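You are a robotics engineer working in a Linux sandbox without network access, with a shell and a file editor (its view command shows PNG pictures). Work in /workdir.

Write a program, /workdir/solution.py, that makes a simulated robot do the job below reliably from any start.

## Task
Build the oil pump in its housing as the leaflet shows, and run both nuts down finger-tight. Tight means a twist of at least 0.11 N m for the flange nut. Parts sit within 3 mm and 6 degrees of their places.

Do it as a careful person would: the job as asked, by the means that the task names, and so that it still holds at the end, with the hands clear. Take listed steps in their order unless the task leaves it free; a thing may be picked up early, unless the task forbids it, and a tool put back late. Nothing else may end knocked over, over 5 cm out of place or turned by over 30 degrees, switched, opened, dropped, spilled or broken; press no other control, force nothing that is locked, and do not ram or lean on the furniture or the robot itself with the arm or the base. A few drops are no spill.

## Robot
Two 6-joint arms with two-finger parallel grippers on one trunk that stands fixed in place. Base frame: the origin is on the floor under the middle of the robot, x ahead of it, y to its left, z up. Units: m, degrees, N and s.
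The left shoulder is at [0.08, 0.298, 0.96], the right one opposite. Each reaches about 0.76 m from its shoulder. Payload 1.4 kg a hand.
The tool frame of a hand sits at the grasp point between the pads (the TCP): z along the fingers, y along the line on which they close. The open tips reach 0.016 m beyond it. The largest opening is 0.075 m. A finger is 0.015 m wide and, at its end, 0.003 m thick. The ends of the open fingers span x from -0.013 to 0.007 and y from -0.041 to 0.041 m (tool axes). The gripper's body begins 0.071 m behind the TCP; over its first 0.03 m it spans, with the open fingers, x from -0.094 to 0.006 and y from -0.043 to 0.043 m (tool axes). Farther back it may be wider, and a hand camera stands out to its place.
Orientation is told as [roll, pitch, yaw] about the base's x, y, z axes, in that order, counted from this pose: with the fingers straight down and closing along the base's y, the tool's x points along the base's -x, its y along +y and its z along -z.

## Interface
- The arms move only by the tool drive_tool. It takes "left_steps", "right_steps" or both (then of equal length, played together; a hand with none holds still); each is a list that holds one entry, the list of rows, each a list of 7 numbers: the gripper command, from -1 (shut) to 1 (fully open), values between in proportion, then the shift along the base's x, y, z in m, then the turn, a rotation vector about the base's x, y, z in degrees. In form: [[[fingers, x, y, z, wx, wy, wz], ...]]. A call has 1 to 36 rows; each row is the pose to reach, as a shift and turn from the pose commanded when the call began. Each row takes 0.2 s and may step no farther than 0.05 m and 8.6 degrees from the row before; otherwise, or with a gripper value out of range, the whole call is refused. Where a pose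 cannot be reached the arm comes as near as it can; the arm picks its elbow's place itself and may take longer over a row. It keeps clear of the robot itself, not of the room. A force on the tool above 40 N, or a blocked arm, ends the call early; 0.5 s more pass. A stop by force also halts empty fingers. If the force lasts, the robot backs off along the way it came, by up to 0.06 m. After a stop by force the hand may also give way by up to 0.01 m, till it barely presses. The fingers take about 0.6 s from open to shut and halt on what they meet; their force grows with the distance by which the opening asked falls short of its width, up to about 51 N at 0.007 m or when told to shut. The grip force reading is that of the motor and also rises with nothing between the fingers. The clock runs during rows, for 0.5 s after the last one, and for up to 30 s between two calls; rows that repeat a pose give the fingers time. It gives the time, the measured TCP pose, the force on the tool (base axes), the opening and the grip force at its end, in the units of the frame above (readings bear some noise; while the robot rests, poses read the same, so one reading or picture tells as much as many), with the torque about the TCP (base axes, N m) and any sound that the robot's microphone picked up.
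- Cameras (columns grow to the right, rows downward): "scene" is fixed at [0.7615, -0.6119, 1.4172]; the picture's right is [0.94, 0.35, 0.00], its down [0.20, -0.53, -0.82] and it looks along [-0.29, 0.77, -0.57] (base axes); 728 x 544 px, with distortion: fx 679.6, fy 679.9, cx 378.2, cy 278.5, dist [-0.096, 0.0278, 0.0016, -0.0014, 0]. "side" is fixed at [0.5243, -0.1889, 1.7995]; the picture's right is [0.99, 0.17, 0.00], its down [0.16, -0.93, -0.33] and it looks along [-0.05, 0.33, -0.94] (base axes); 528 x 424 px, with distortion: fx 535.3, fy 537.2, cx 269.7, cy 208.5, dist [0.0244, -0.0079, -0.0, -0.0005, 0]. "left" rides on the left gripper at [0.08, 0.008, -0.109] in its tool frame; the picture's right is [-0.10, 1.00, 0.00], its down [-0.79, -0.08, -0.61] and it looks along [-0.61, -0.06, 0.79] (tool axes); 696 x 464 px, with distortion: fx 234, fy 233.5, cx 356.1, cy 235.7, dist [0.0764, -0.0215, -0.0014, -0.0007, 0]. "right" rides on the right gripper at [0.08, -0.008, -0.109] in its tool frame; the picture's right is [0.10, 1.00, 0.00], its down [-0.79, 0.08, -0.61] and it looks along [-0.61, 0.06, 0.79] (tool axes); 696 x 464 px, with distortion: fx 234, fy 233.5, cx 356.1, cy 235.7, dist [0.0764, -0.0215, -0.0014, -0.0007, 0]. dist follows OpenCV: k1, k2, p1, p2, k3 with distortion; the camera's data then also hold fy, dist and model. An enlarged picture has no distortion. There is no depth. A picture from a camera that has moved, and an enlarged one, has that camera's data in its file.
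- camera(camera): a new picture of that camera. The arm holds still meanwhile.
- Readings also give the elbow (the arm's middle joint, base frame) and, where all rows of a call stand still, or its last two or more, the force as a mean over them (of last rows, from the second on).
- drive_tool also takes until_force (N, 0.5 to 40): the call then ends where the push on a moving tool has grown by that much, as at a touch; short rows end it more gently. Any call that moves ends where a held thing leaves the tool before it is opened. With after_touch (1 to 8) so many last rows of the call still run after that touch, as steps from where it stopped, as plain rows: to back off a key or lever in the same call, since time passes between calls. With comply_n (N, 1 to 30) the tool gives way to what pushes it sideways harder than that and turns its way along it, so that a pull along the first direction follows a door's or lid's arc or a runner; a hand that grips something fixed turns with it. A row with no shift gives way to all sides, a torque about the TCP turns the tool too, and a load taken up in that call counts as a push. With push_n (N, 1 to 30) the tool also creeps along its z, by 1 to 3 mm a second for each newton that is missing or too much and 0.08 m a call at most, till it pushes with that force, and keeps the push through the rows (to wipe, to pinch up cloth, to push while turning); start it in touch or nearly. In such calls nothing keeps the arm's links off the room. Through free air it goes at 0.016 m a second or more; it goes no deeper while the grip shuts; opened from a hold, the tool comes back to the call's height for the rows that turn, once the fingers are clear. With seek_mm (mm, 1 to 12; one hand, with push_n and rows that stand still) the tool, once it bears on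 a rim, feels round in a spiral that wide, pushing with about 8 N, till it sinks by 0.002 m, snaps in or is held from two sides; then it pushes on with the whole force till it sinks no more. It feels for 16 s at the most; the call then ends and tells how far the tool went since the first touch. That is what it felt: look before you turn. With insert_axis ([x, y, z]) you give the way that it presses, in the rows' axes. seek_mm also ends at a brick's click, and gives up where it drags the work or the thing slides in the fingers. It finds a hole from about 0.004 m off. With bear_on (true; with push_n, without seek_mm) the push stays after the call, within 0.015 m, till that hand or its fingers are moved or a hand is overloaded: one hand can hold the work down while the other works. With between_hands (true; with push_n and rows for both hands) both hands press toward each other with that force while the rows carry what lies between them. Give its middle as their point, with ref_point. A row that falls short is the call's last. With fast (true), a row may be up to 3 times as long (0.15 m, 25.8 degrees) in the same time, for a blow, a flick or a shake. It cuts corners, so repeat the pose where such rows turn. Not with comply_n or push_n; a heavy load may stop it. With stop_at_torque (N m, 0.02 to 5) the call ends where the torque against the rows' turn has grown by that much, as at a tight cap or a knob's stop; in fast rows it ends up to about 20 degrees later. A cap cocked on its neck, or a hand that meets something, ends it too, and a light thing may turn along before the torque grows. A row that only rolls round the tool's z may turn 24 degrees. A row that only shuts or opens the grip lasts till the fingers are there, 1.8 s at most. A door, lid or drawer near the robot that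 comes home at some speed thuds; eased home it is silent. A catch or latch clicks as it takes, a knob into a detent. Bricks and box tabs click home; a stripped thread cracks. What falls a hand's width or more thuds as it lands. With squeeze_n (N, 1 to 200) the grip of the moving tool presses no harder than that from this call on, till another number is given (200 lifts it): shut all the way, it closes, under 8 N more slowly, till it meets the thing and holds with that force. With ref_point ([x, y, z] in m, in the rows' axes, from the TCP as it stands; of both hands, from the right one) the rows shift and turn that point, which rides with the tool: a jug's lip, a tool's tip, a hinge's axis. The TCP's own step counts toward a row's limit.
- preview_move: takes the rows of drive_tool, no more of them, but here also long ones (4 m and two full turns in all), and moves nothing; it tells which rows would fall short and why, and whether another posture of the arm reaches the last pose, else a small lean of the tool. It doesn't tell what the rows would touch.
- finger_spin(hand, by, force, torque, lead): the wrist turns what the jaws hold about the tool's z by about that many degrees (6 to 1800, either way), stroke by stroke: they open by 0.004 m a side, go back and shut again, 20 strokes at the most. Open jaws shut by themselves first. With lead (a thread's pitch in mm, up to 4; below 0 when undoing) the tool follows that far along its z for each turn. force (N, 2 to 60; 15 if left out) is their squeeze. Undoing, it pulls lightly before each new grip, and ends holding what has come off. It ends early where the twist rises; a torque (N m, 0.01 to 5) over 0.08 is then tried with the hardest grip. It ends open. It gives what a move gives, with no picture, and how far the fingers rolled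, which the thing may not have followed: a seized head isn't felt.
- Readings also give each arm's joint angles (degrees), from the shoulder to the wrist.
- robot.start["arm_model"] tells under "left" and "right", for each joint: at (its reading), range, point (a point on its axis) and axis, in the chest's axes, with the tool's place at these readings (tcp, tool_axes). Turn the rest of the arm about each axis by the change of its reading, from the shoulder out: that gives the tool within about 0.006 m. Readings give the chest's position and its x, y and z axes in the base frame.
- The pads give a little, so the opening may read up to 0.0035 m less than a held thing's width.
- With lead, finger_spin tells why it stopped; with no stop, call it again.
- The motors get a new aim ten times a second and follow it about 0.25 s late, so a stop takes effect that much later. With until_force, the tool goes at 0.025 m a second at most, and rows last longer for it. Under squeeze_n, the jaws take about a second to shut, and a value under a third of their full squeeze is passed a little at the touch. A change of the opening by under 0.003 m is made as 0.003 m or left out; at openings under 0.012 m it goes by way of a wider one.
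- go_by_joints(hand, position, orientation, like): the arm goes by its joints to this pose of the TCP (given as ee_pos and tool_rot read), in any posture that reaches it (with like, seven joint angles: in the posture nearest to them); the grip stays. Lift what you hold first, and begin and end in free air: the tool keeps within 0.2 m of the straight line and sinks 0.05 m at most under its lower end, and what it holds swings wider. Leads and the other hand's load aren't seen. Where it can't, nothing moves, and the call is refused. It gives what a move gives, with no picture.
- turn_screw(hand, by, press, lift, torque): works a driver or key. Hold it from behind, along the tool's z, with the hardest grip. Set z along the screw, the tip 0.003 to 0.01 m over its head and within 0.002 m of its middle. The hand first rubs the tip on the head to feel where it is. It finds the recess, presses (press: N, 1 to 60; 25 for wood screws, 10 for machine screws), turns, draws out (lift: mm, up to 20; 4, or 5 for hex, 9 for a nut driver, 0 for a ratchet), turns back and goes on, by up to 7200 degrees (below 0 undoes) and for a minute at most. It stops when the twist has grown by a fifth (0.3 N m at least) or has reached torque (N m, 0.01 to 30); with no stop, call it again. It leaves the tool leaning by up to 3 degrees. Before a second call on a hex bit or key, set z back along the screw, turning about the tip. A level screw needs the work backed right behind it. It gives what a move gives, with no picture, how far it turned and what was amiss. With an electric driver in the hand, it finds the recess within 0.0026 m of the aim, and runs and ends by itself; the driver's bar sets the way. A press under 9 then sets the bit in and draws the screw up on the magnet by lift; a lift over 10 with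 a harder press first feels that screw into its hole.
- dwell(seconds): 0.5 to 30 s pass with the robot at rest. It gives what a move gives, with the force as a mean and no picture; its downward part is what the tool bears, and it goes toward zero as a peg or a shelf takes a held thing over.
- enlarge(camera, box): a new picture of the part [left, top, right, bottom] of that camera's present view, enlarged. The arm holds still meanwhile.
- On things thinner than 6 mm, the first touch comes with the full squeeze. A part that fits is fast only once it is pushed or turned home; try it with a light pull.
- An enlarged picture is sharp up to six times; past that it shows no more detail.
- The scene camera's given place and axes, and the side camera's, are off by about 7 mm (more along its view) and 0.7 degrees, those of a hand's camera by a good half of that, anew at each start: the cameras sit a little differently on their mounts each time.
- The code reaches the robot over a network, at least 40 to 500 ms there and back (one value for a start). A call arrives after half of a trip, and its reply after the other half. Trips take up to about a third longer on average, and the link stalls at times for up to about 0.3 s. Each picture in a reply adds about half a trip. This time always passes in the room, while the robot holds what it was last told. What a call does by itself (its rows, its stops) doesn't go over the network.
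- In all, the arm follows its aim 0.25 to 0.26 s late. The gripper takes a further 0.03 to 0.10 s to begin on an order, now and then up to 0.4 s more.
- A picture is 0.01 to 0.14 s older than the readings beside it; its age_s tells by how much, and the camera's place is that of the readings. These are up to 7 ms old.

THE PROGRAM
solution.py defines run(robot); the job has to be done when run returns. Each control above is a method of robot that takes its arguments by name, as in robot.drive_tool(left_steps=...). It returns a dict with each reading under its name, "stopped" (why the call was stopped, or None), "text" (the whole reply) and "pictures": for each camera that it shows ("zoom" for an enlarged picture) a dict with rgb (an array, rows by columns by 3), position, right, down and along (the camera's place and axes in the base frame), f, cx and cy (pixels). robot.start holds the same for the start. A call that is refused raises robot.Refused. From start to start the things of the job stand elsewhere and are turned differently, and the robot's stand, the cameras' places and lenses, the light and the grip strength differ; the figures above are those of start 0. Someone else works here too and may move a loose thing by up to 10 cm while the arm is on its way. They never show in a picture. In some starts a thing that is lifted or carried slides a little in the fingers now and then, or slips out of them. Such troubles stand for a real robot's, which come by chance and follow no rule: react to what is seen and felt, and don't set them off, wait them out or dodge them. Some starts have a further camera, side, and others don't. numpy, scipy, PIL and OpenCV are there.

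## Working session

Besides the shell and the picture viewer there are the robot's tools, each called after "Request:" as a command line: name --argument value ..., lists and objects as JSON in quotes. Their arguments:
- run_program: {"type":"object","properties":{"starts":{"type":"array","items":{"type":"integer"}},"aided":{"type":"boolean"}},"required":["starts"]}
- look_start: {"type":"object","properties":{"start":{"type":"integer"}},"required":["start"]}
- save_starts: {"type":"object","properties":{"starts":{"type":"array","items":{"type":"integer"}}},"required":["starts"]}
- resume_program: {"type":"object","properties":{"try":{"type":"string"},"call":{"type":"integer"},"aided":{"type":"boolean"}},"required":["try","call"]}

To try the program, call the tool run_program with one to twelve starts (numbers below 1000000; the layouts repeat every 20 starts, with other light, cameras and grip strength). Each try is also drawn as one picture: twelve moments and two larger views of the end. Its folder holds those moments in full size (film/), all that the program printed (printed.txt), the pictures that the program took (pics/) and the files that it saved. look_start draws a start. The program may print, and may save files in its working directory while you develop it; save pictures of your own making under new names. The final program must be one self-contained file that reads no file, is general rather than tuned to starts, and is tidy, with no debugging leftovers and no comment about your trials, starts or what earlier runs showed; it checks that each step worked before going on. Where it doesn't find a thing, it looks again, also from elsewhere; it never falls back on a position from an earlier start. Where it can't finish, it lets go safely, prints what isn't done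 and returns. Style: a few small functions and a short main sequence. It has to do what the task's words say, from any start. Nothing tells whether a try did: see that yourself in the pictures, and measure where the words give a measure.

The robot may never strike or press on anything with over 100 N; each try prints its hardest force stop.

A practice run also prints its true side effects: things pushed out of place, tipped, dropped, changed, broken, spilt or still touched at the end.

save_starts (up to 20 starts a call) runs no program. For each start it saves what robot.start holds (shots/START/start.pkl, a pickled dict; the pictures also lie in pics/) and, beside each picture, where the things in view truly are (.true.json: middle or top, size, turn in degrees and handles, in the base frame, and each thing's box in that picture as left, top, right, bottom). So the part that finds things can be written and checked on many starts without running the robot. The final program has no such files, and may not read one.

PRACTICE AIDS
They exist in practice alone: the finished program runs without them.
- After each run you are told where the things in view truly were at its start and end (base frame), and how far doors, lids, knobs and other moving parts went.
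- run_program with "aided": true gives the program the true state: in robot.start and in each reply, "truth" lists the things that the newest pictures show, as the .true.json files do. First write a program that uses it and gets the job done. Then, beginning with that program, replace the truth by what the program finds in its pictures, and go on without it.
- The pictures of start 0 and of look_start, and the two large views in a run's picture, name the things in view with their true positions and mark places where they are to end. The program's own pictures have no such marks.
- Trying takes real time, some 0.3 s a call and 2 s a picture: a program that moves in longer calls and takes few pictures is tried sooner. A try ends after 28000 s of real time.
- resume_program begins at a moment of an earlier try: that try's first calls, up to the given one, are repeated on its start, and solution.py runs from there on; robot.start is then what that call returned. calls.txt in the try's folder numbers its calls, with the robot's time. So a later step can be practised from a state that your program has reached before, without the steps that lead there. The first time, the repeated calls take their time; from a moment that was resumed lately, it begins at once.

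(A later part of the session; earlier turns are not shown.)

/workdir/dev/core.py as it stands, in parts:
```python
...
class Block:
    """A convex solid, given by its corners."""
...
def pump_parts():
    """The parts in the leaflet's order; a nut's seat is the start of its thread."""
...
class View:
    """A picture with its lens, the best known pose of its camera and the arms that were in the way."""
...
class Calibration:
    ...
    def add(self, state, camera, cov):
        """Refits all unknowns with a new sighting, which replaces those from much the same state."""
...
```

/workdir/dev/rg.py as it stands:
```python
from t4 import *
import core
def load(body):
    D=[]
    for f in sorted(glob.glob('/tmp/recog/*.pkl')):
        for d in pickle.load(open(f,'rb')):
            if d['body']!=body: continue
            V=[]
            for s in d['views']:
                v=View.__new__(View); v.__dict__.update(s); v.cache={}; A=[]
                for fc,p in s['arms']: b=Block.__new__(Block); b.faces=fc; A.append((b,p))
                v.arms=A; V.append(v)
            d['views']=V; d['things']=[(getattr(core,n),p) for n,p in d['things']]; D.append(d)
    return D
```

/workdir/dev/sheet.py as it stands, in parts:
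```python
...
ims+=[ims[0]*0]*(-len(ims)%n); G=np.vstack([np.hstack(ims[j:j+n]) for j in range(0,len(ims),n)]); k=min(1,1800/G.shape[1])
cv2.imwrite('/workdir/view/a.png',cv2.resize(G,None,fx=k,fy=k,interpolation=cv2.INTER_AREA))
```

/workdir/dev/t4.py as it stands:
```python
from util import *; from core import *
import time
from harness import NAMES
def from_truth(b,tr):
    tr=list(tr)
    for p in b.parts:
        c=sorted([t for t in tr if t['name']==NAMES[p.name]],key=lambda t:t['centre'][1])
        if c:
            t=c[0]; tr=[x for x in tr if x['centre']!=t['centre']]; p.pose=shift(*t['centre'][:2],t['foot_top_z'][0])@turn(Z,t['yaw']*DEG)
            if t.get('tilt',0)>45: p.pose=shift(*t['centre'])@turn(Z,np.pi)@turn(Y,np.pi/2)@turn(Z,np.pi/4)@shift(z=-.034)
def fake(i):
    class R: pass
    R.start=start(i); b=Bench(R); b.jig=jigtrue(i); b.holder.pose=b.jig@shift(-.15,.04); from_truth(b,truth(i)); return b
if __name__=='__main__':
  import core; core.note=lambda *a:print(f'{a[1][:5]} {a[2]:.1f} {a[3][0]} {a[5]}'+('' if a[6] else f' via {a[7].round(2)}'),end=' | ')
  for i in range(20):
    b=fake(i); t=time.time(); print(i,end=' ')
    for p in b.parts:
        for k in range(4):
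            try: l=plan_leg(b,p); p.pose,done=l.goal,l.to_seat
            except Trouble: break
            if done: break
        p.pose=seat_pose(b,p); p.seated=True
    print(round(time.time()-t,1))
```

Request:
run_program --starts '[1,2,3,4,5,6,7,10,13,15,16,18]'

```text
start 1: the program ran to its end; ended at 1168 s after 648 calls; force stops 0; side effects: none; picture: runs/036_start1/film.png
truly, at the start (base frame, m): outer rotor middle [0.411, 0.26, 0.75], turned 93.0 degrees; inner rotor middle [0.464, -0.094, 0.782], turned 129.0 degrees; relief plunger middle [0.526, 0.202, 0.75], turned -106.0 degrees; relief spring middle [0.473, 0.065, 0.751], turned 155.0 degrees; pump cover middle [0.493, -0.204, 0.752], turned -98.0 degrees; flange nut middle [0.654, -0.085, 0.745], turned -40.0 degrees; flange nut middle [0.442, 0.02, 0.745], turned 32.0 degrees; panel cover middle [0.49, -0.47, 0.768], turned -90.0 degrees; fan relay middle [0.63, -0.444, 0.764], turned -90.0 degrees; fan relay middle [0.63, -0.392, 0.764], turned -90.0 degrees; pump relay middle [0.63, -0.496, 0.764], turned -90.0 degrees; horn relay middle [0.63, -0.548, 0.764], turned -90.0 degrees
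truly, at the end (base frame, m): outer rotor middle [0.52, -0.03, 0.774], turned 54.0 degrees; inner rotor middle [0.52, -0.034, 0.79], turned 86.0 degrees; relief plunger middle [0.526, 0.202, 0.75], turned -106.0 degrees; relief spring middle [0.473, 0.065, 0.751], turned 155.0 degrees; pump cover middle [0.447, -0.103, 0.758], turned -68.0 degrees; flange nut middle [0.654, -0.085, 0.745], turned -40.0 degrees; flange nut middle [0.442, 0.02, 0.745], turned 32.0 degrees; panel cover middle [0.49, -0.47, 0.768], turned -90.0 degrees; pump relay middle [0.63, -0.496, 0.764], turned -90.0 degrees; horn relay middle [0.63, -0.548, 0.764], turned -90.0 degrees; fan relay middle [0.63, -0.444, 0.764], turned -90.0 degrees; fan relay middle [0.63, -0.392, 0.764], turned -90.0 degrees
(practice: left askew)
Setback: practice drop: cover 15 mm short
Setback: the cover is not where it was
Setback: the cover is not where it was
Setback: the cover is not where it was
Setback: the cover is not where it was
Setback: something has been moved
Setback: the cover is not where it was
Setback: the cover is not where it was
Setback: the cover is not where it was
Setback: the cover is not where it was
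Not done: fit the cover.

start 2: the program crashed; ended at 462 s after 285 calls; force stops 0; side effects: none; picture: runs/036_start2/film.png
truly, at the start (base frame, m): outer rotor middle [0.466, 0.297, 0.75], turned -8.0 degrees; inner rotor middle [0.667, -0.154, 0.774], turned -99.0 degrees; relief plunger middle [0.349, 0.234, 0.75], turned -141.0 degrees; relief spring middle [0.422, 0.015, 0.751], turned -177.0 degrees; pump cover middle [0.486, -0.189, 0.752], turned -45.0 degrees; flange nut middle [0.432, -0.092, 0.745], turned -58.0 degrees; flange nut middle [0.672, -0.068, 0.745], turned -92.0 degrees; panel cover middle [0.49, -0.47, 0.768], turned -90.0 degrees; fan relay middle [0.63, -0.444, 0.764], turned -90.0 degrees; fan relay middle [0.63, -0.392, 0.764], turned -90.0 degrees; pump relay middle [0.63, -0.496, 0.764], turned -90.0 degrees; horn relay middle [0.63, -0.548, 0.764], turned -90.0 degrees
truly, at the end (base frame, m): outer rotor middle [0.52, -0.03, 0.774], turned -17.0 degrees; inner rotor middle [0.52, -0.033, 0.79], turned -90.0 degrees; relief plunger middle [0.349, 0.234, 0.75], turned -141.0 degrees; relief spring middle [0.422, 0.015, 0.751], turned -177.0 degrees; pump cover middle [0.413, -0.154, 0.754], turned 72.0 degrees; flange nut middle [0.432, -0.091, 0.745], turned -58.0 degrees; flange nut middle [0.672, -0.068, 0.745], turned -92.0 degrees; panel cover middle [0.49, -0.47, 0.768], turned -90.0 degrees; pump relay middle [0.63, -0.496, 0.764], turned -90.0 degrees; fan relay middle [0.63, -0.444, 0.764], turned -90.0 degrees; horn relay middle [0.63, -0.548, 0.764], turned -90.0 degrees; fan relay middle [0.63, -0.392, 0.764], turned -90.0 degrees
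(practice: left askew)
Setback: practice drop: cover 43 mm short
Setback: the cover is not to be seen
practice over

start 3: the program ran to its end; ended at 483 s after 292 calls; force stops 0; side effects: none; picture: runs/036_start3/film.png
truly, at the start (base frame, m): outer rotor middle [0.394, 0.102, 0.75], turned 150.0 degrees; inner rotor middle [0.526, -0.206, 0.782], turned -60.0 degrees; relief plunger middle [0.461, 0.132, 0.75], turned -176.0 degrees; relief spring middle [0.642, -0.037, 0.751], turned 147.0 degrees; pump cover middle [0.479, -0.378, 0.752], turned -74.0 degrees; flange nut middle [0.351, -0.12, 0.745], turned -15.0 degrees; flange nut middle [0.51, -0.009, 0.745], turned 114.0 degrees
truly, at the end (base frame, m): outer rotor middle [0.52, -0.13, 0.774], turned 127.0 degrees; inner rotor middle [0.52, -0.134, 0.79], turned -90.0 degrees; relief plunger middle [0.461, 0.132, 0.75], turned -176.0 degrees; relief spring middle [0.642, -0.037, 0.751], turned 147.0 degrees; pump cover middle [0.52, -0.13, 0.796], turned -90.0 degrees; flange nut middle [0.351, -0.12, 0.745], turned -15.0 degrees; flange nut middle [0.51, -0.009, 0.745], turned 114.0 degrees; panel cover middle [0.49, -0.57, 0.768], turned -90.0 degrees; fan relay middle [0.63, -0.492, 0.764], turned -90.0 degrees; fan relay middle [0.63, -0.544, 0.764], turned -90.0 degrees; pump relay middle [0.63, -0.596, 0.764], turned -90.0 degrees; horn relay middle [0.63, -0.648, 0.764], turned -90.0 degrees
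(practice: left askew)
Setback: practice drop: cover 21 mm short
The pump is built and both nuts are tight.

start 4: the program crashed; ended at 230 s after 168 calls; force stops 0; side effects: none; picture: runs/036_start4/film.png
truly, at the start (base frame, m): outer rotor middle [0.57, 0.186, 0.75], turned -2.0 degrees; inner rotor middle [0.531, -0.208, 0.782], turned 28.0 degrees; relief plunger middle [0.517, 0.078, 0.75], turned 1.0 degrees; relief spring middle [0.661, 0.057, 0.751], turned 6.0 degrees; pump cover middle [0.439, -0.014, 0.752], turned -31.0 degrees; flange nut middle [0.569, -0.339, 0.745], turned 43.0 degrees; flange nut middle [0.618, -0.21, 0.745], turned -73.0 degrees; panel cover middle [0.49, -0.57, 0.768], turned -90.0 degrees; fan relay middle [0.63, -0.492, 0.764], turned -90.0 degrees
truly, at the end (base frame, m): outer rotor middle [0.491, 0.011, 0.754], turned 32.0 degrees; inner rotor middle [0.531, -0.208, 0.782], turned 28.0 degrees; relief plunger middle [0.517, 0.078, 0.75], turned 1.0 degrees; relief spring middle [0.661, 0.057, 0.751], turned 6.0 degrees; pump cover middle [0.439, -0.014, 0.752], turned -31.0 degrees; flange nut middle [0.569, -0.339, 0.745], turned 43.0 degrees; flange nut middle [0.618, -0.21, 0.745], turned -73.0 degrees; panel cover middle [0.49, -0.57, 0.768], turned -90.0 degrees; fan relay middle [0.63, -0.492, 0.764], turned -90.0 degrees; fan relay middle [0.63, -0.544, 0.764], turned -90.0 degrees; pump relay middle [0.63, -0.596, 0.764], turned -90.0 degrees; horn relay middle [0.63, -0.648, 0.764], turned -90.0 degrees
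Setback: practice drop: outer rotor 59 mm short
Setback: the outer rotor is not to be seen
practice over

start 5: the program crashed; ended at 466 s after 297 calls; force stops 0; side effects: none; picture: runs/036_start5/film.png
truly, at the start (base frame, m): outer rotor middle [0.326, -0.222, 0.75], turned -73.0 degrees; inner rotor middle [0.508, -0.147, 0.774], turned 68.0 degrees; relief plunger middle [0.32, 0.2, 0.75], turned 140.0 degrees; relief spring middle [0.337, 0.16, 0.751], turned -63.0 degrees; pump cover middle [0.595, -0.183, 0.752], turned -96.0 degrees; flange nut middle [0.476, -0.224, 0.745], turned -100.0 degrees; flange nut middle [0.427, -0.206, 0.745], turned -17.0 degrees; panel cover middle [0.49, -0.47, 0.768], turned -90.0 degrees; fan relay middle [0.63, -0.392, 0.764], turned -90.0 degrees; fan relay middle [0.63, -0.444, 0.764], turned -90.0 degrees
truly, at the end (base frame, m): outer rotor middle [0.52, -0.03, 0.774], turned -90.0 degrees; inner rotor middle [0.52, -0.034, 0.79], turned 90.0 degrees; relief plunger middle [0.32, 0.2, 0.75], turned 140.0 degrees; relief spring middle [0.337, 0.16, 0.751], turned -63.0 degrees; pump cover middle [0.587, -0.098, 0.759], turned -110.0 degrees; flange nut middle [0.476, -0.224, 0.745], turned -100.0 degrees; flange nut middle [0.427, -0.206, 0.745], turned -17.0 degrees; panel cover middle [0.49, -0.47, 0.768], turned -90.0 degrees; pump relay middle [0.63, -0.496, 0.764], turned -90.0 degrees; fan relay middle [0.63, -0.444, 0.764], turned -90.0 degrees; horn relay middle [0.63, -0.548, 0.764], turned -90.0 degrees; fan relay middle [0.63, -0.392, 0.764], turned -90.0 degrees
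(practice: left askew)
Setback: practice drop: cover 66 mm short
Setback: the cover is not to be seen
practice over

start 6: the program ran to its end; ended at 821 s after 426 calls; force stops 0; side effects: none; picture: runs/036_start6/film.png
truly, at the start (base frame, m): outer rotor middle [0.581, -0.236, 0.75], turned -61.0 degrees; inner rotor middle [0.519, 0.189, 0.774], turned -170.0 degrees; relief plunger middle [0.437, -0.033, 0.75], turned 127.0 degrees; relief spring middle [0.4, 0.018, 0.751], turned 89.0 degrees; pump cover middle [0.4, -0.155, 0.752], turned 147.0 degrees; flange nut middle [0.556, -0.391, 0.745], turned 20.0 degrees; flange nut middle [0.516, -0.181, 0.745], turned 11.0 degrees; panel cover middle [0.49, -0.52, 0.768], turned -90.0 degrees; fan relay middle [0.63, -0.442, 0.764], turned -90.0 degrees
truly, at the end (base frame, m): outer rotor middle [0.52, -0.08, 0.774], turned -17.0 degrees; inner rotor middle [0.52, -0.084, 0.79], turned -90.0 degrees; relief plunger middle [0.437, -0.033, 0.75], turned 127.0 degrees; relief spring middle [0.4, 0.018, 0.751], turned 89.0 degrees; pump cover middle [0.519, -0.081, 0.796], turned -90.0 degrees; flange nut middle [0.556, -0.391, 0.745], turned 20.0 degrees; flange nut middle [0.516, -0.181, 0.745], turned 11.0 degrees; panel cover middle [0.49, -0.52, 0.768], turned -90.0 degrees; fan relay middle [0.63, -0.494, 0.764], turned -90.0 degrees; pump relay middle [0.63, -0.546, 0.764], turned -90.0 degrees; fan relay middle [0.63, -0.442, 0.764], turned -90.0 degrees; horn relay middle [0.63, -0.598, 0.764], turned -90.0 degrees
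Setback: practice drop: inner rotor 52 mm short
Setback: stopped in row 11 (right hand): the held thing left the tool; the commanded pose is now the measured one
Setback: stopped in row 10 (right hand): the held thing left the tool; the commanded pose is now the measured one
Setback: stopped in row 8 (right hand): the held thing left the tool; the commanded pose is now the measured one
Setback: stopped in row 8 (right hand): the held thing left the tool; the commanded pose is now the measured one
(practice: left askew)
The pump is built and both nuts are tight.

start 7: the program crashed; ended at 265 s after 170 calls; force stops 0; side effects: none; picture: runs/036_start7/film.png
truly, at the start (base frame, m): outer rotor middle [0.465, 0.148, 0.75], turned 137.0 degrees; inner rotor middle [0.411, 0.329, 0.774], turned -112.0 degrees; relief plunger middle [0.406, 0.261, 0.75], turned 122.0 degrees; relief spring middle [0.567, 0.286, 0.751], turned 136.0 degrees; pump cover middle [0.471, -0.137, 0.752], turned -109.0 degrees; flange nut middle [0.623, -0.198, 0.745], turned -93.0 degrees; flange nut middle [0.578, -0.194, 0.745], turned 106.0 degrees; panel cover middle [0.49, -0.42, 0.768], turned -90.0 degrees; pump relay middle [0.63, -0.446, 0.764], turned -90.0 degrees; horn relay middle [0.63, -0.498, 0.764], turned -90.0 degrees; fan relay middle [0.63, -0.394, 0.764], turned -90.0 degrees; fan relay middle [0.63, -0.342, 0.764], turned -90.0 degrees
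truly, at the end (base frame, m): outer rotor middle [0.508, 0.037, 0.794], turned 126.0 degrees; inner rotor middle [0.411, 0.329, 0.774], turned -112.0 degrees; relief plunger middle [0.406, 0.261, 0.75], turned 122.0 degrees; relief spring middle [0.567, 0.286, 0.751], turned 136.0 degrees; pump cover middle [0.471, -0.137, 0.752], turned -109.0 degrees; flange nut middle [0.623, -0.198, 0.745], turned -93.0 degrees; flange nut middle [0.578, -0.194, 0.745], turned 106.0 degrees; panel cover middle [0.49, -0.42, 0.768], turned -90.0 degrees; horn relay middle [0.63, -0.498, 0.764], turned -90.0 degrees; pump relay middle [0.63, -0.446, 0.764], turned -90.0 degrees; fan relay middle [0.63, -0.394, 0.764], turned -90.0 degrees; fan relay middle [0.63, -0.342, 0.764], turned -90.0 degrees
Setback: practice drop: outer rotor 15 mm short
Setback: the outer rotor is not to be seen
practice over

start 10: the program crashed; ended at 504 s after 323 calls; force stops 0; side effects: none; picture: runs/036_start10/film.png
truly, at the start (base frame, m): outer rotor middle [0.425, 0.131, 0.75], turned 42.0 degrees; inner rotor middle [0.349, -0.191, 0.774], turned -150.0 degrees; relief plunger middle [0.432, -0.232, 0.75], turned 155.0 degrees; relief spring middle [0.555, 0.11, 0.751], turned -142.0 degrees; pump cover middle [0.618, -0.259, 0.752], turned 84.0 degrees; flange nut middle [0.485, 0.031, 0.745], turned -112.0 degrees; flange nut middle [0.385, -0.298, 0.745], turned 1.0 degrees; panel cover middle [0.49, -0.57, 0.768], turned -90.0 degrees; fan relay middle [0.63, -0.492, 0.764], turned -90.0 degrees; fan relay middle [0.63, -0.544, 0.764], turned -90.0 degrees; pump relay middle [0.63, -0.596, 0.764], turned -90.0 degrees
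truly, at the end (base frame, m): outer rotor middle [0.52, -0.13, 0.774], turned -17.0 degrees; inner rotor middle [0.52, -0.134, 0.79], turned -180.0 degrees; relief plunger middle [0.432, -0.232, 0.75], turned 155.0 degrees; relief spring middle [0.555, 0.11, 0.751], turned -142.0 degrees; pump cover middle [0.435, -0.117, 0.756], turned -116.0 degrees; flange nut middle [0.485, 0.031, 0.745], turned -112.0 degrees; flange nut middle [0.385, -0.298, 0.745], turned 1.0 degrees; panel cover middle [0.49, -0.57, 0.768], turned -90.0 degrees; fan relay middle [0.63, -0.492, 0.764], turned -90.0 degrees; fan relay middle [0.63, -0.544, 0.764], turned -90.0 degrees; pump relay middle [0.63, -0.596, 0.764], turned -90.0 degrees; horn relay middle [0.63, -0.648, 0.764], turned -90.0 degrees
(practice: left askew)
Setback: practice drop: cover 65 mm short
Setback: the cover is not to be seen
practice over

start 13: the program crashed; ended at 491 s after 280 calls; force stops 0; side effects: none; picture: runs/036_start13/film.png
truly, at the start (base frame, m): outer rotor middle [0.376, 0.196, 0.75], turned -31.0 degrees; inner rotor middle [0.638, -0.268, 0.774], turned -101.0 degrees; relief plunger middle [0.39, -0.024, 0.75], turned 54.0 degrees; relief spring middle [0.387, 0.299, 0.751], turned -111.0 degrees; pump cover middle [0.517, -0.178, 0.752], turned -130.0 degrees; flange nut middle [0.327, -0.098, 0.745], turned 93.0 degrees; flange nut middle [0.418, 0.063, 0.745], turned -71.0 degrees; panel cover middle [0.49, -0.47, 0.768], turned -90.0 degrees; fan relay middle [0.63, -0.444, 0.764], turned -90.0 degrees; pump relay middle [0.63, -0.496, 0.764], turned -90.0 degrees; fan relay middle [0.63, -0.392, 0.764], turned -90.0 degrees; horn relay middle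 [0.63, -0.548, 0.764], turned -90.0 degrees
truly, at the end (base frame, m): outer rotor middle [0.52, -0.03, 0.774], turned -89.0 degrees; inner rotor middle [0.52, -0.034, 0.79], turned -90.0 degrees; relief plunger middle [0.39, -0.024, 0.75], turned 54.0 degrees; relief spring middle [0.387, 0.299, 0.751], turned -111.0 degrees; pump cover middle [0.42, -0.128, 0.754], turned -37.0 degrees; flange nut middle [0.327, -0.098, 0.745], turned 93.0 degrees; flange nut middle [0.418, 0.063, 0.745], turned -71.0 degrees; panel cover middle [0.49, -0.47, 0.768], turned -90.0 degrees; pump relay middle [0.63, -0.496, 0.764], turned -90.0 degrees; fan relay middle [0.63, -0.444, 0.764], turned -90.0 degrees; horn relay middle [0.63, -0.548, 0.764], turned -90.0 degrees; fan relay middle [0.63, -0.392, 0.764], turned -90.0 degrees
(practice: left askew)
Setback: practice drop: cover 61 mm short
Setback: the cover is not to be seen
practice over

start 15: the program crashed; ended at 226 s after 176 calls; force stops 0; side effects: none; picture: runs/036_start15/film.png
truly, at the start (base frame, m): outer rotor middle [0.479, 0.214, 0.75], turned 144.0 degrees; inner rotor middle [0.467, -0.198, 0.774], turned 2.0 degrees; relief plunger middle [0.446, -0.15, 0.75], turned 145.0 degrees; relief spring middle [0.441, 0.063, 0.751], turned -171.0 degrees; pump cover middle [0.635, -0.137, 0.752], turned 155.0 degrees; flange nut middle [0.609, -0.263, 0.745], turned -156.0 degrees; flange nut middle [0.423, -0.099, 0.745], turned 116.0 degrees; panel cover middle [0.49, -0.47, 0.768], turned -90.0 degrees; pump relay middle [0.63, -0.496, 0.764], turned -90.0 degrees; fan relay middle [0.63, -0.444, 0.764], turned -90.0 degrees; horn relay middle [0.63, -0.548, 0.764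], turned -90.0 degrees; fan relay middle [0.63, -0.392, 0.764], turned -90.0 degrees
truly, at the end (base frame, m): outer rotor middle [0.496, 0.023, 0.787], turned 178.0 degrees; inner rotor middle [0.467, -0.198, 0.774], turned 2.0 degrees; relief plunger middle [0.446, -0.15, 0.75], turned 145.0 degrees; relief spring middle [0.441, 0.063, 0.751], turned -171.0 degrees; pump cover middle [0.635, -0.137, 0.752], turned 155.0 degrees; flange nut middle [0.609, -0.263, 0.745], turned -156.0 degrees; flange nut middle [0.423, -0.099, 0.745], turned 116.0 degrees; panel cover middle [0.49, -0.47, 0.768], turned -90.0 degrees; pump relay middle [0.63, -0.496, 0.764], turned -90.0 degrees; horn relay middle [0.63, -0.548, 0.764], turned -90.0 degrees; fan relay middle [0.63, -0.444, 0.764], turned -90.0 degrees; fan relay middle [0.63, -0.392, 0.764], turned -90.0 degrees
Setback: practice drop: outer rotor 54 mm short
Setback: the outer rotor is not to be seen
practice over

start 16: the program ran to its end; ended at 644 s after 318 calls; force stops 0; side effects: none; picture: runs/036_start16/film.png
truly, at the start (base frame, m): outer rotor middle [0.343, 0.042, 0.75], turned -83.0 degrees; inner rotor middle [0.466, 0.104, 0.774], turned 95.0 degrees; relief plunger middle [0.539, 0.214, 0.75], turned 86.0 degrees; relief spring middle [0.389, -0.095, 0.751], turned -44.0 degrees; pump cover middle [0.556, -0.23, 0.752], turned -74.0 degrees; flange nut middle [0.384, -0.135, 0.745], turned 53.0 degrees; flange nut middle [0.377, -0.299, 0.745], turned 33.0 degrees
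truly, at the end (base frame, m): outer rotor middle [0.52, -0.08, 0.774], turned -89.0 degrees; inner rotor middle [0.52, -0.084, 0.79], turned 90.0 degrees; relief plunger middle [0.539, 0.214, 0.75], turned 86.0 degrees; relief spring middle [0.371, -0.091, 0.751], turned -84.0 degrees; pump cover middle [0.52, -0.081, 0.796], turned -90.0 degrees; flange nut middle [0.384, -0.135, 0.745], turned 53.0 degrees; flange nut middle [0.377, -0.299, 0.745], turned 33.0 degrees; panel cover middle [0.49, -0.52, 0.768], turned -90.0 degrees; fan relay middle [0.63, -0.494, 0.764], turned -90.0 degrees; fan relay middle [0.63, -0.442, 0.764], turned -90.0 degrees; pump relay middle [0.63, -0.546, 0.764], turned -90.0 degrees; horn relay middle [0.63, -0.598, 0.764], turned -90.0 degrees
Setback: practice drop: outer rotor 30 mm short
(practice: left askew)
The pump is built and both nuts are tight.

start 18: the program crashed; ended at 313 s after 176 calls; force stops 0; side effects: none; picture: runs/036_start18/film.png
truly, at the start (base frame, m): outer rotor middle [0.628, 0.018, 0.75], turned 119.0 degrees; inner rotor middle [0.387, 0.196, 0.774], turned -36.0 degrees; relief plunger middle [0.449, 0.116, 0.75], turned -53.0 degrees; relief spring middle [0.455, -0.005, 0.751], turned 22.0 degrees; pump cover middle [0.46, -0.186, 0.752], turned 106.0 degrees; flange nut middle [0.443, 0.065, 0.745], turned 76.0 degrees; flange nut middle [0.406, 0.096, 0.745], turned 159.0 degrees; panel cover middle [0.49, -0.47, 0.768], turned -90.0 degrees
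truly, at the end (base frame, m): outer rotor middle [0.52, -0.03, 0.789], turned 136.0 degrees; inner rotor middle [0.387, 0.196, 0.774], turned -36.0 degrees; relief plunger middle [0.449, 0.116, 0.75], turned -53.0 degrees; relief spring middle [0.455, -0.005, 0.751], turned 22.0 degrees; pump cover middle [0.46, -0.186, 0.752], turned 106.0 degrees; flange nut middle [0.443, 0.065, 0.745], turned 76.0 degrees; flange nut middle [0.406, 0.096, 0.745], turned 159.0 degrees; panel cover middle [0.49, -0.47, 0.768], turned -90.0 degrees; pump relay middle [0.63, -0.496, 0.764], turned -90.0 degrees; fan relay middle [0.63, -0.444, 0.764], turned -90.0 degrees; horn relay middle [0.63, -0.548, 0.764], turned -90.0 degrees; fan relay middle [0.63, -0.392, 0.764], turned -90.0 degrees
Setback: practice drop: outer rotor 16 mm short
Setback: the outer rotor is not to be seen
practice over
```

```bash
cd /workdir/dev; cat >> rg.py <<'E'
def dumps(pat):
    D=[]
    for f in sorted(glob.glob(f'/workdir/runs/{pat}/dump_*.pkl')):
        d=pickle.load(open(f,'rb'))[0]; V=[]
        for s in d['views']:
            v=View.__new__(View); v.__dict__.update(s); v.cache={}; A=[]
            for fc,p in s['arms']: b=Block.__new__(Block); b.faces=fc; A.append((b,p))
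            v.arms=A; V.append(v)
        d['views']=V; d['things']=[(getattr(core,n),p) for n,p in d['things']]; d['name']=f.split('/')[3]+f[-9:-4]
        d['part']=[p for p in pump_parts() if p.body is getattr(core,d['body'])][0]; D.append(d)
    return D
E
cat > /tmp/s.py <<'E'
from rg import *
D=dumps('036*'); ims=[]
for d in D: print(d['name'],d['body'],len(d['views']),[(s*1e3).round().tolist() for s in d['spots']])
seen=set()
for d in D:
    k=d['name'][:-5]
    if k in seen or len(d['views'])<3: continue
    seen.add(k)
    for v in d['views'][-2:]:
        a=cv2.resize(v.rgb,(400,290),interpolation=cv2.INTER_AREA); cv2.putText(a,d['name'],(4,16),0,.5,(255,0,0),1); ims.append(a)
while len(ims)%4: ims.append(ims[0]*0)
Image.fromarray(np.vstack([np.hstack(ims[i:i+4]) for i in range(0,len(ims),4)])).save('/workdir/view/a.png')
E
PYTHONPATH=.:$PYTHONPATH python /tmp/s.py; grep -E "AT inner|TROUBLE|shut|refit inner|plan inner|at grip" ../runs/036_start6/log.txt | cut -c1-110 | sed -n 8,50p
```

```text
036_start1_0232 COVER 4 [[534.0, -22.0, 784.0], [456.0, -82.0, 740.0], [479.0, 20.0, 748.0]]
036_start1_0251 COVER 4 [[534.0, -22.0, 784.0], [465.0, -97.0, 740.0], [482.0, 26.0, 748.0]]
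036_start1_0286 COVER 4 [[534.0, -22.0, 784.0], [456.0, -82.0, 740.0], [482.0, 23.0, 748.0]]
036_start1_0305 COVER 4 [[534.0, -22.0, 784.0], [465.0, -97.0, 740.0], [482.0, 26.0, 748.0]]
036_start1_0350 COVER 4 [[534.0, -22.0, 784.0], [465.0, -97.0, 740.0], [482.0, 26.0, 748.0]]
036_start1_0399 COVER 4 [[534.0, -22.0, 784.0], [465.0, -97.0, 740.0], [482.0, 23.0, 748.0]]
036_start1_0545 COVER 4 [[534.0, -22.0, 784.0], [456.0, -82.0, 740.0], [479.0, 20.0, 748.0]]
036_start1_0566 COVER 4 [[534.0, -22.0, 784.0], [465.0, -97.0, 740.0], [482.0, 26.0, 748.0]]
036_start1_0605 COVER 4 [[534.0, -22.0, 784.0], [456.0, -82.0, 740.0], [479.0, 20.0, 748.0]]
036_start1_0624 COVER 4 [[534.0, -22.0, 784.0], [465.0, -97.0, 740.0], [482.0, 23.0, 748.0]]
036_start10_0285 COVER 4 [[521.0, -128.0, 784.0], [443.0, -104.0, 740.0], [557.0, -191.0, 748.0]]
036_start10_0303 COVER 4 [[521.0, -128.0, 784.0], [440.0, -107.0, 740.0], [563.0, -92.0, 748.0]]
036_start10_0319 COVER 4 [[521.0, -128.0, 784.0], [443.0, -107.0, 740.0], [560.0, -182.0, 748.0]]
036_start13_0240 COVER 4 [[514.0, -31.0, 784.0], [460.0, 8.0, 748.0]]
036_start13_0258 COVER 4 [[514.0, -31.0, 784.0], [457.0, -1.0, 748.0], [544.0, -106.0, 748.0]]
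036_start13_0276 COVER 4 [[514.0, -31.0, 784.0], [463.0, 14.0, 748.0], [559.0, -10.0, 748.0]]
036_start15_0111 OUTER_ROTOR 4 [[511.0, -20.0, 784.0], [457.0, 28.0, 748.0], [481.0, 46.0, 748.0]]
036_start15_0143 OUTER_ROTOR 4 [[511.0, -20.0, 784.0], [460.0, 31.0, 748.0], [478.0, 43.0, 748.0]]
036_start15_0172 OUTER_ROTOR 4 [[511.0, -20.0, 784.0], [466.0, 40.0, 748.0], [559.0, -95.0, 754.0]]
036_start18_0112 OUTER_ROTOR 4 [[520.0, -32.0, 784.0], [469.0, 10.0, 748.0], [520.0, -35.0, 755.0]]
036_start18_0143 OUTER_ROTOR 4 [[520.0, -32.0, 784.0], [472.0, 22.0, 748.0], [475.0, -107.0, 754.0]]
036_start18_0172 OUTER_ROTOR 4 [[520.0, -32.0, 784.0], [469.0, 10.0, 748.0], [520.0, -35.0, 755.0]]
036_start2_0243 COVER 4 [[521.0, -34.0, 784.0], [473.0, 8.0, 748.0], [533.0, 29.0, 748.0]]
036_start2_0263 COVER 3 [[521.0, -34.0, 784.0], [476.0, 17.0, 748.0], [542.0, 23.0, 748.0]]
036_start2_0281 COVER 4 [[521.0, -34.0, 784.0], [473.0, 8.0, 748.0], [548.0, 14.0, 784.0]]
036_start3_0210 COVER 3 [[514.0, -135.0, 784.0], [468.0, -204.0, 750.0], [457.0, -99.0, 748.0]]
036_start3_0229 COVER 4 [[514.0, -135.0, 784.0], [471.0, -219.0, 748.0], [460.0, -99.0, 748.0]]
036_start4_0106 OUTER_ROTOR 4 [[520.0, -128.0, 784.0], [466.0, -50.0, 750.0], [466.0, -89.0, 748.0]]
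036_start4_0136 OUTER_ROTOR 4 [[520.0, -128.0, 784.0], [469.0, -50.0, 754.0], [463.0, -98.0, 748.0]]
036_start4_0164 OUTER_ROTOR 4 [[520.0, -128.0, 784.0], [469.0, -50.0, 754.0], [466.0, -86.0, 748.0]]
036_start5_0257 COVER 4 [[531.0, -27.0, 784.0], [601.0, -87.0, 740.0], [477.0, 6.0, 748.0]]
036_start5_0277 COVER 4 [[531.0, -27.0, 784.0], [601.0, -87.0, 740.0], [477.0, 6.0, 748.0]]
036_start5_0293 COVER 4 [[531.0, -27.0, 784.0], [601.0, -87.0, 740.0], [480.0, 12.0, 748.0]]
036_start7_0106 OUTER_ROTOR 4 [[526.0, 21.0, 784.0], [472.0, 63.0, 748.0], [481.0, -81.0, 740.0]]
036_start7_0137 OUTER_ROTOR 4 [[526.0, 21.0, 784.0], [472.0, 63.0, 748.0], [478.0, -81.0, 740.0]]
036_start7_0166 OUTER_ROTOR 4 [[526.0, 21.0, 784.0], [475.0, 60.0, 748.0], [478.0, -81.0, 740.0]]
[109 204] at grip [-0.45  0.08  0.55  0.03 -0.06  0.13]
[110 206] shut 0.0112 [-0.39  0.06  0.64  0.03 -0.08  0.13]
[114 217] TROUBLE practice drop: inner rotor 52 mm short
[124 230]   AT inner rotor [-16.5, 84.5, 12.7] 81.2 90.1
[124 230] plan inner rotor 22.2729 right 318 60 True [ 0.53 -0.08  0.76]
[124 230] plan inner rotor 22.2729 right 318 60 True [ 0.53 -0.08  0.76]
[131 251] refit inner rotor [0.74] [ 0.54  0.1  -0.46  0.42 -1.   -0.14]
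[136 262] refit inner rotor [0.66] [-0.95  0.95  0.43 -0.41 -0.02  0.31]
[144 276] at grip [ 0.44 -0.08  1.43 -0.27  0.04  0.12]
[145 277] shut 0.0112 [ 0.36 -0.04  1.44 -0.25  0.06  0.13]
[147 283] TROUBLE stopped in row 11 (right hand): the held thing left the tool; the commanded pose is now the 
[158 299]   AT inner rotor [92.3, 70.8, 12.7] 90.8 90.1
[158 299] plan inner rotor 9.4208 right 324 57 True [ 0.53 -0.08  0.76]
[158 299] plan inner rotor 9.4208 right 324 57 True [ 0.53 -0.08  0.76]
[164 319] refit inner rotor [0.8] [ 0.41  0.04 -0.38 -0.17  0.7   0.28]
[168 328] refit inner rotor [0.78] [ 0.12  0.17  0.29  0.05 -0.01 -0.04]
[172 336] at grip [-0.69  0.25  1.45 -0.32  0.42 -0.03]
[173 337] shut 0.0112 [-0.77  0.25  1.48 -0.32  0.43 -0.03]
[175 343] TROUBLE stopped in row 10 (right hand): the held thing left the tool; the commanded pose is now the 
[186 357]   AT inner rotor [158.9, 102.1, 12.6] 56.9 90.2
[186 357] plan inner rotor 26.7544 right 144 -42 True [ 0.53 -0.08  0.76]
[186 357] plan inner rotor 24.4665 right 144 -42 False [ 0.32 -0.22  0.74]
[192 375] refit inner rotor [0.82] [ 1.08 -0.14  0.52 -0.05 -0.07 -0.36]
[195 383] refit inner rotor [0.79] [-0.14  1.85  0.38 -0.29  0.05  0.14]
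[200 392] at grip [ 0.08  0.06  1.52 -0.12 -0.01 -0.07]
[201 393] shut 0.0108 [ 0.04  0.22  1.53 -0.05 -0.01 -0.02]
[205 407] refit inner rotor [0.83] [-0.54  0.49 -0.33  0.14  0.59 -0.07]
[221 432]   AT inner rotor [143.0, -202.5, 34.7] 132.5 0.2
[221 432] plan inner rotor 1.2746 right 6 30 True [ 0.53 -0.08  0.76]
[227 445] refit inner rotor [0.76] [-0.82 -0.28  0.94  0.22 -0.2  -0.31]
[231 454] refit inner rotor [0.75] [-0.14  0.39  0.31 -0.11  0.    0.21]
[232 457] at grip [-0.26 -0.17 -0.28  0.13 -0.22  0.12]
[233 458] shut 0.0112 [-0.21 -0.47 -0.29  0.13 -0.21  0.05]
[235 463] TROUBLE stopped in row 8 (right hand): the held thing left the tool; the commanded pose is now the m
[246 475]   AT inner rotor [146.5, -203.8, 34.7] 122.6 0.3
[246 475] plan inner rotor 1.3323 right 300 24 True [ 0.53 -0.08  0.76]
[252 489] refit inner rotor [0.83] [ 0.1  -1.23  0.52 -0.13 -0.25 -0.21]
[256 499] refit inner rotor [0.81] [ 0.51 -0.37  0.13  0.1   0.05 -0.33]
[258 503] at grip [-0.61 -0.65 -0.5  -0.01  0.28 -0.07]
[259 504] shut 0.0112 [-0.55 -0.77 -0.58 -0.03  0.28 -0.09]
[261 509] TROUBLE stopped in row 8 (right hand): the held thing left the tool; the commanded pose is now the m
[272 522]   AT inner rotor [146.9, -205.3, 34.8] 119.0 0.1
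[272 522] plan inner rotor 2.3308 right 48 30 True [ 0.53 -0.08  0.76]
```

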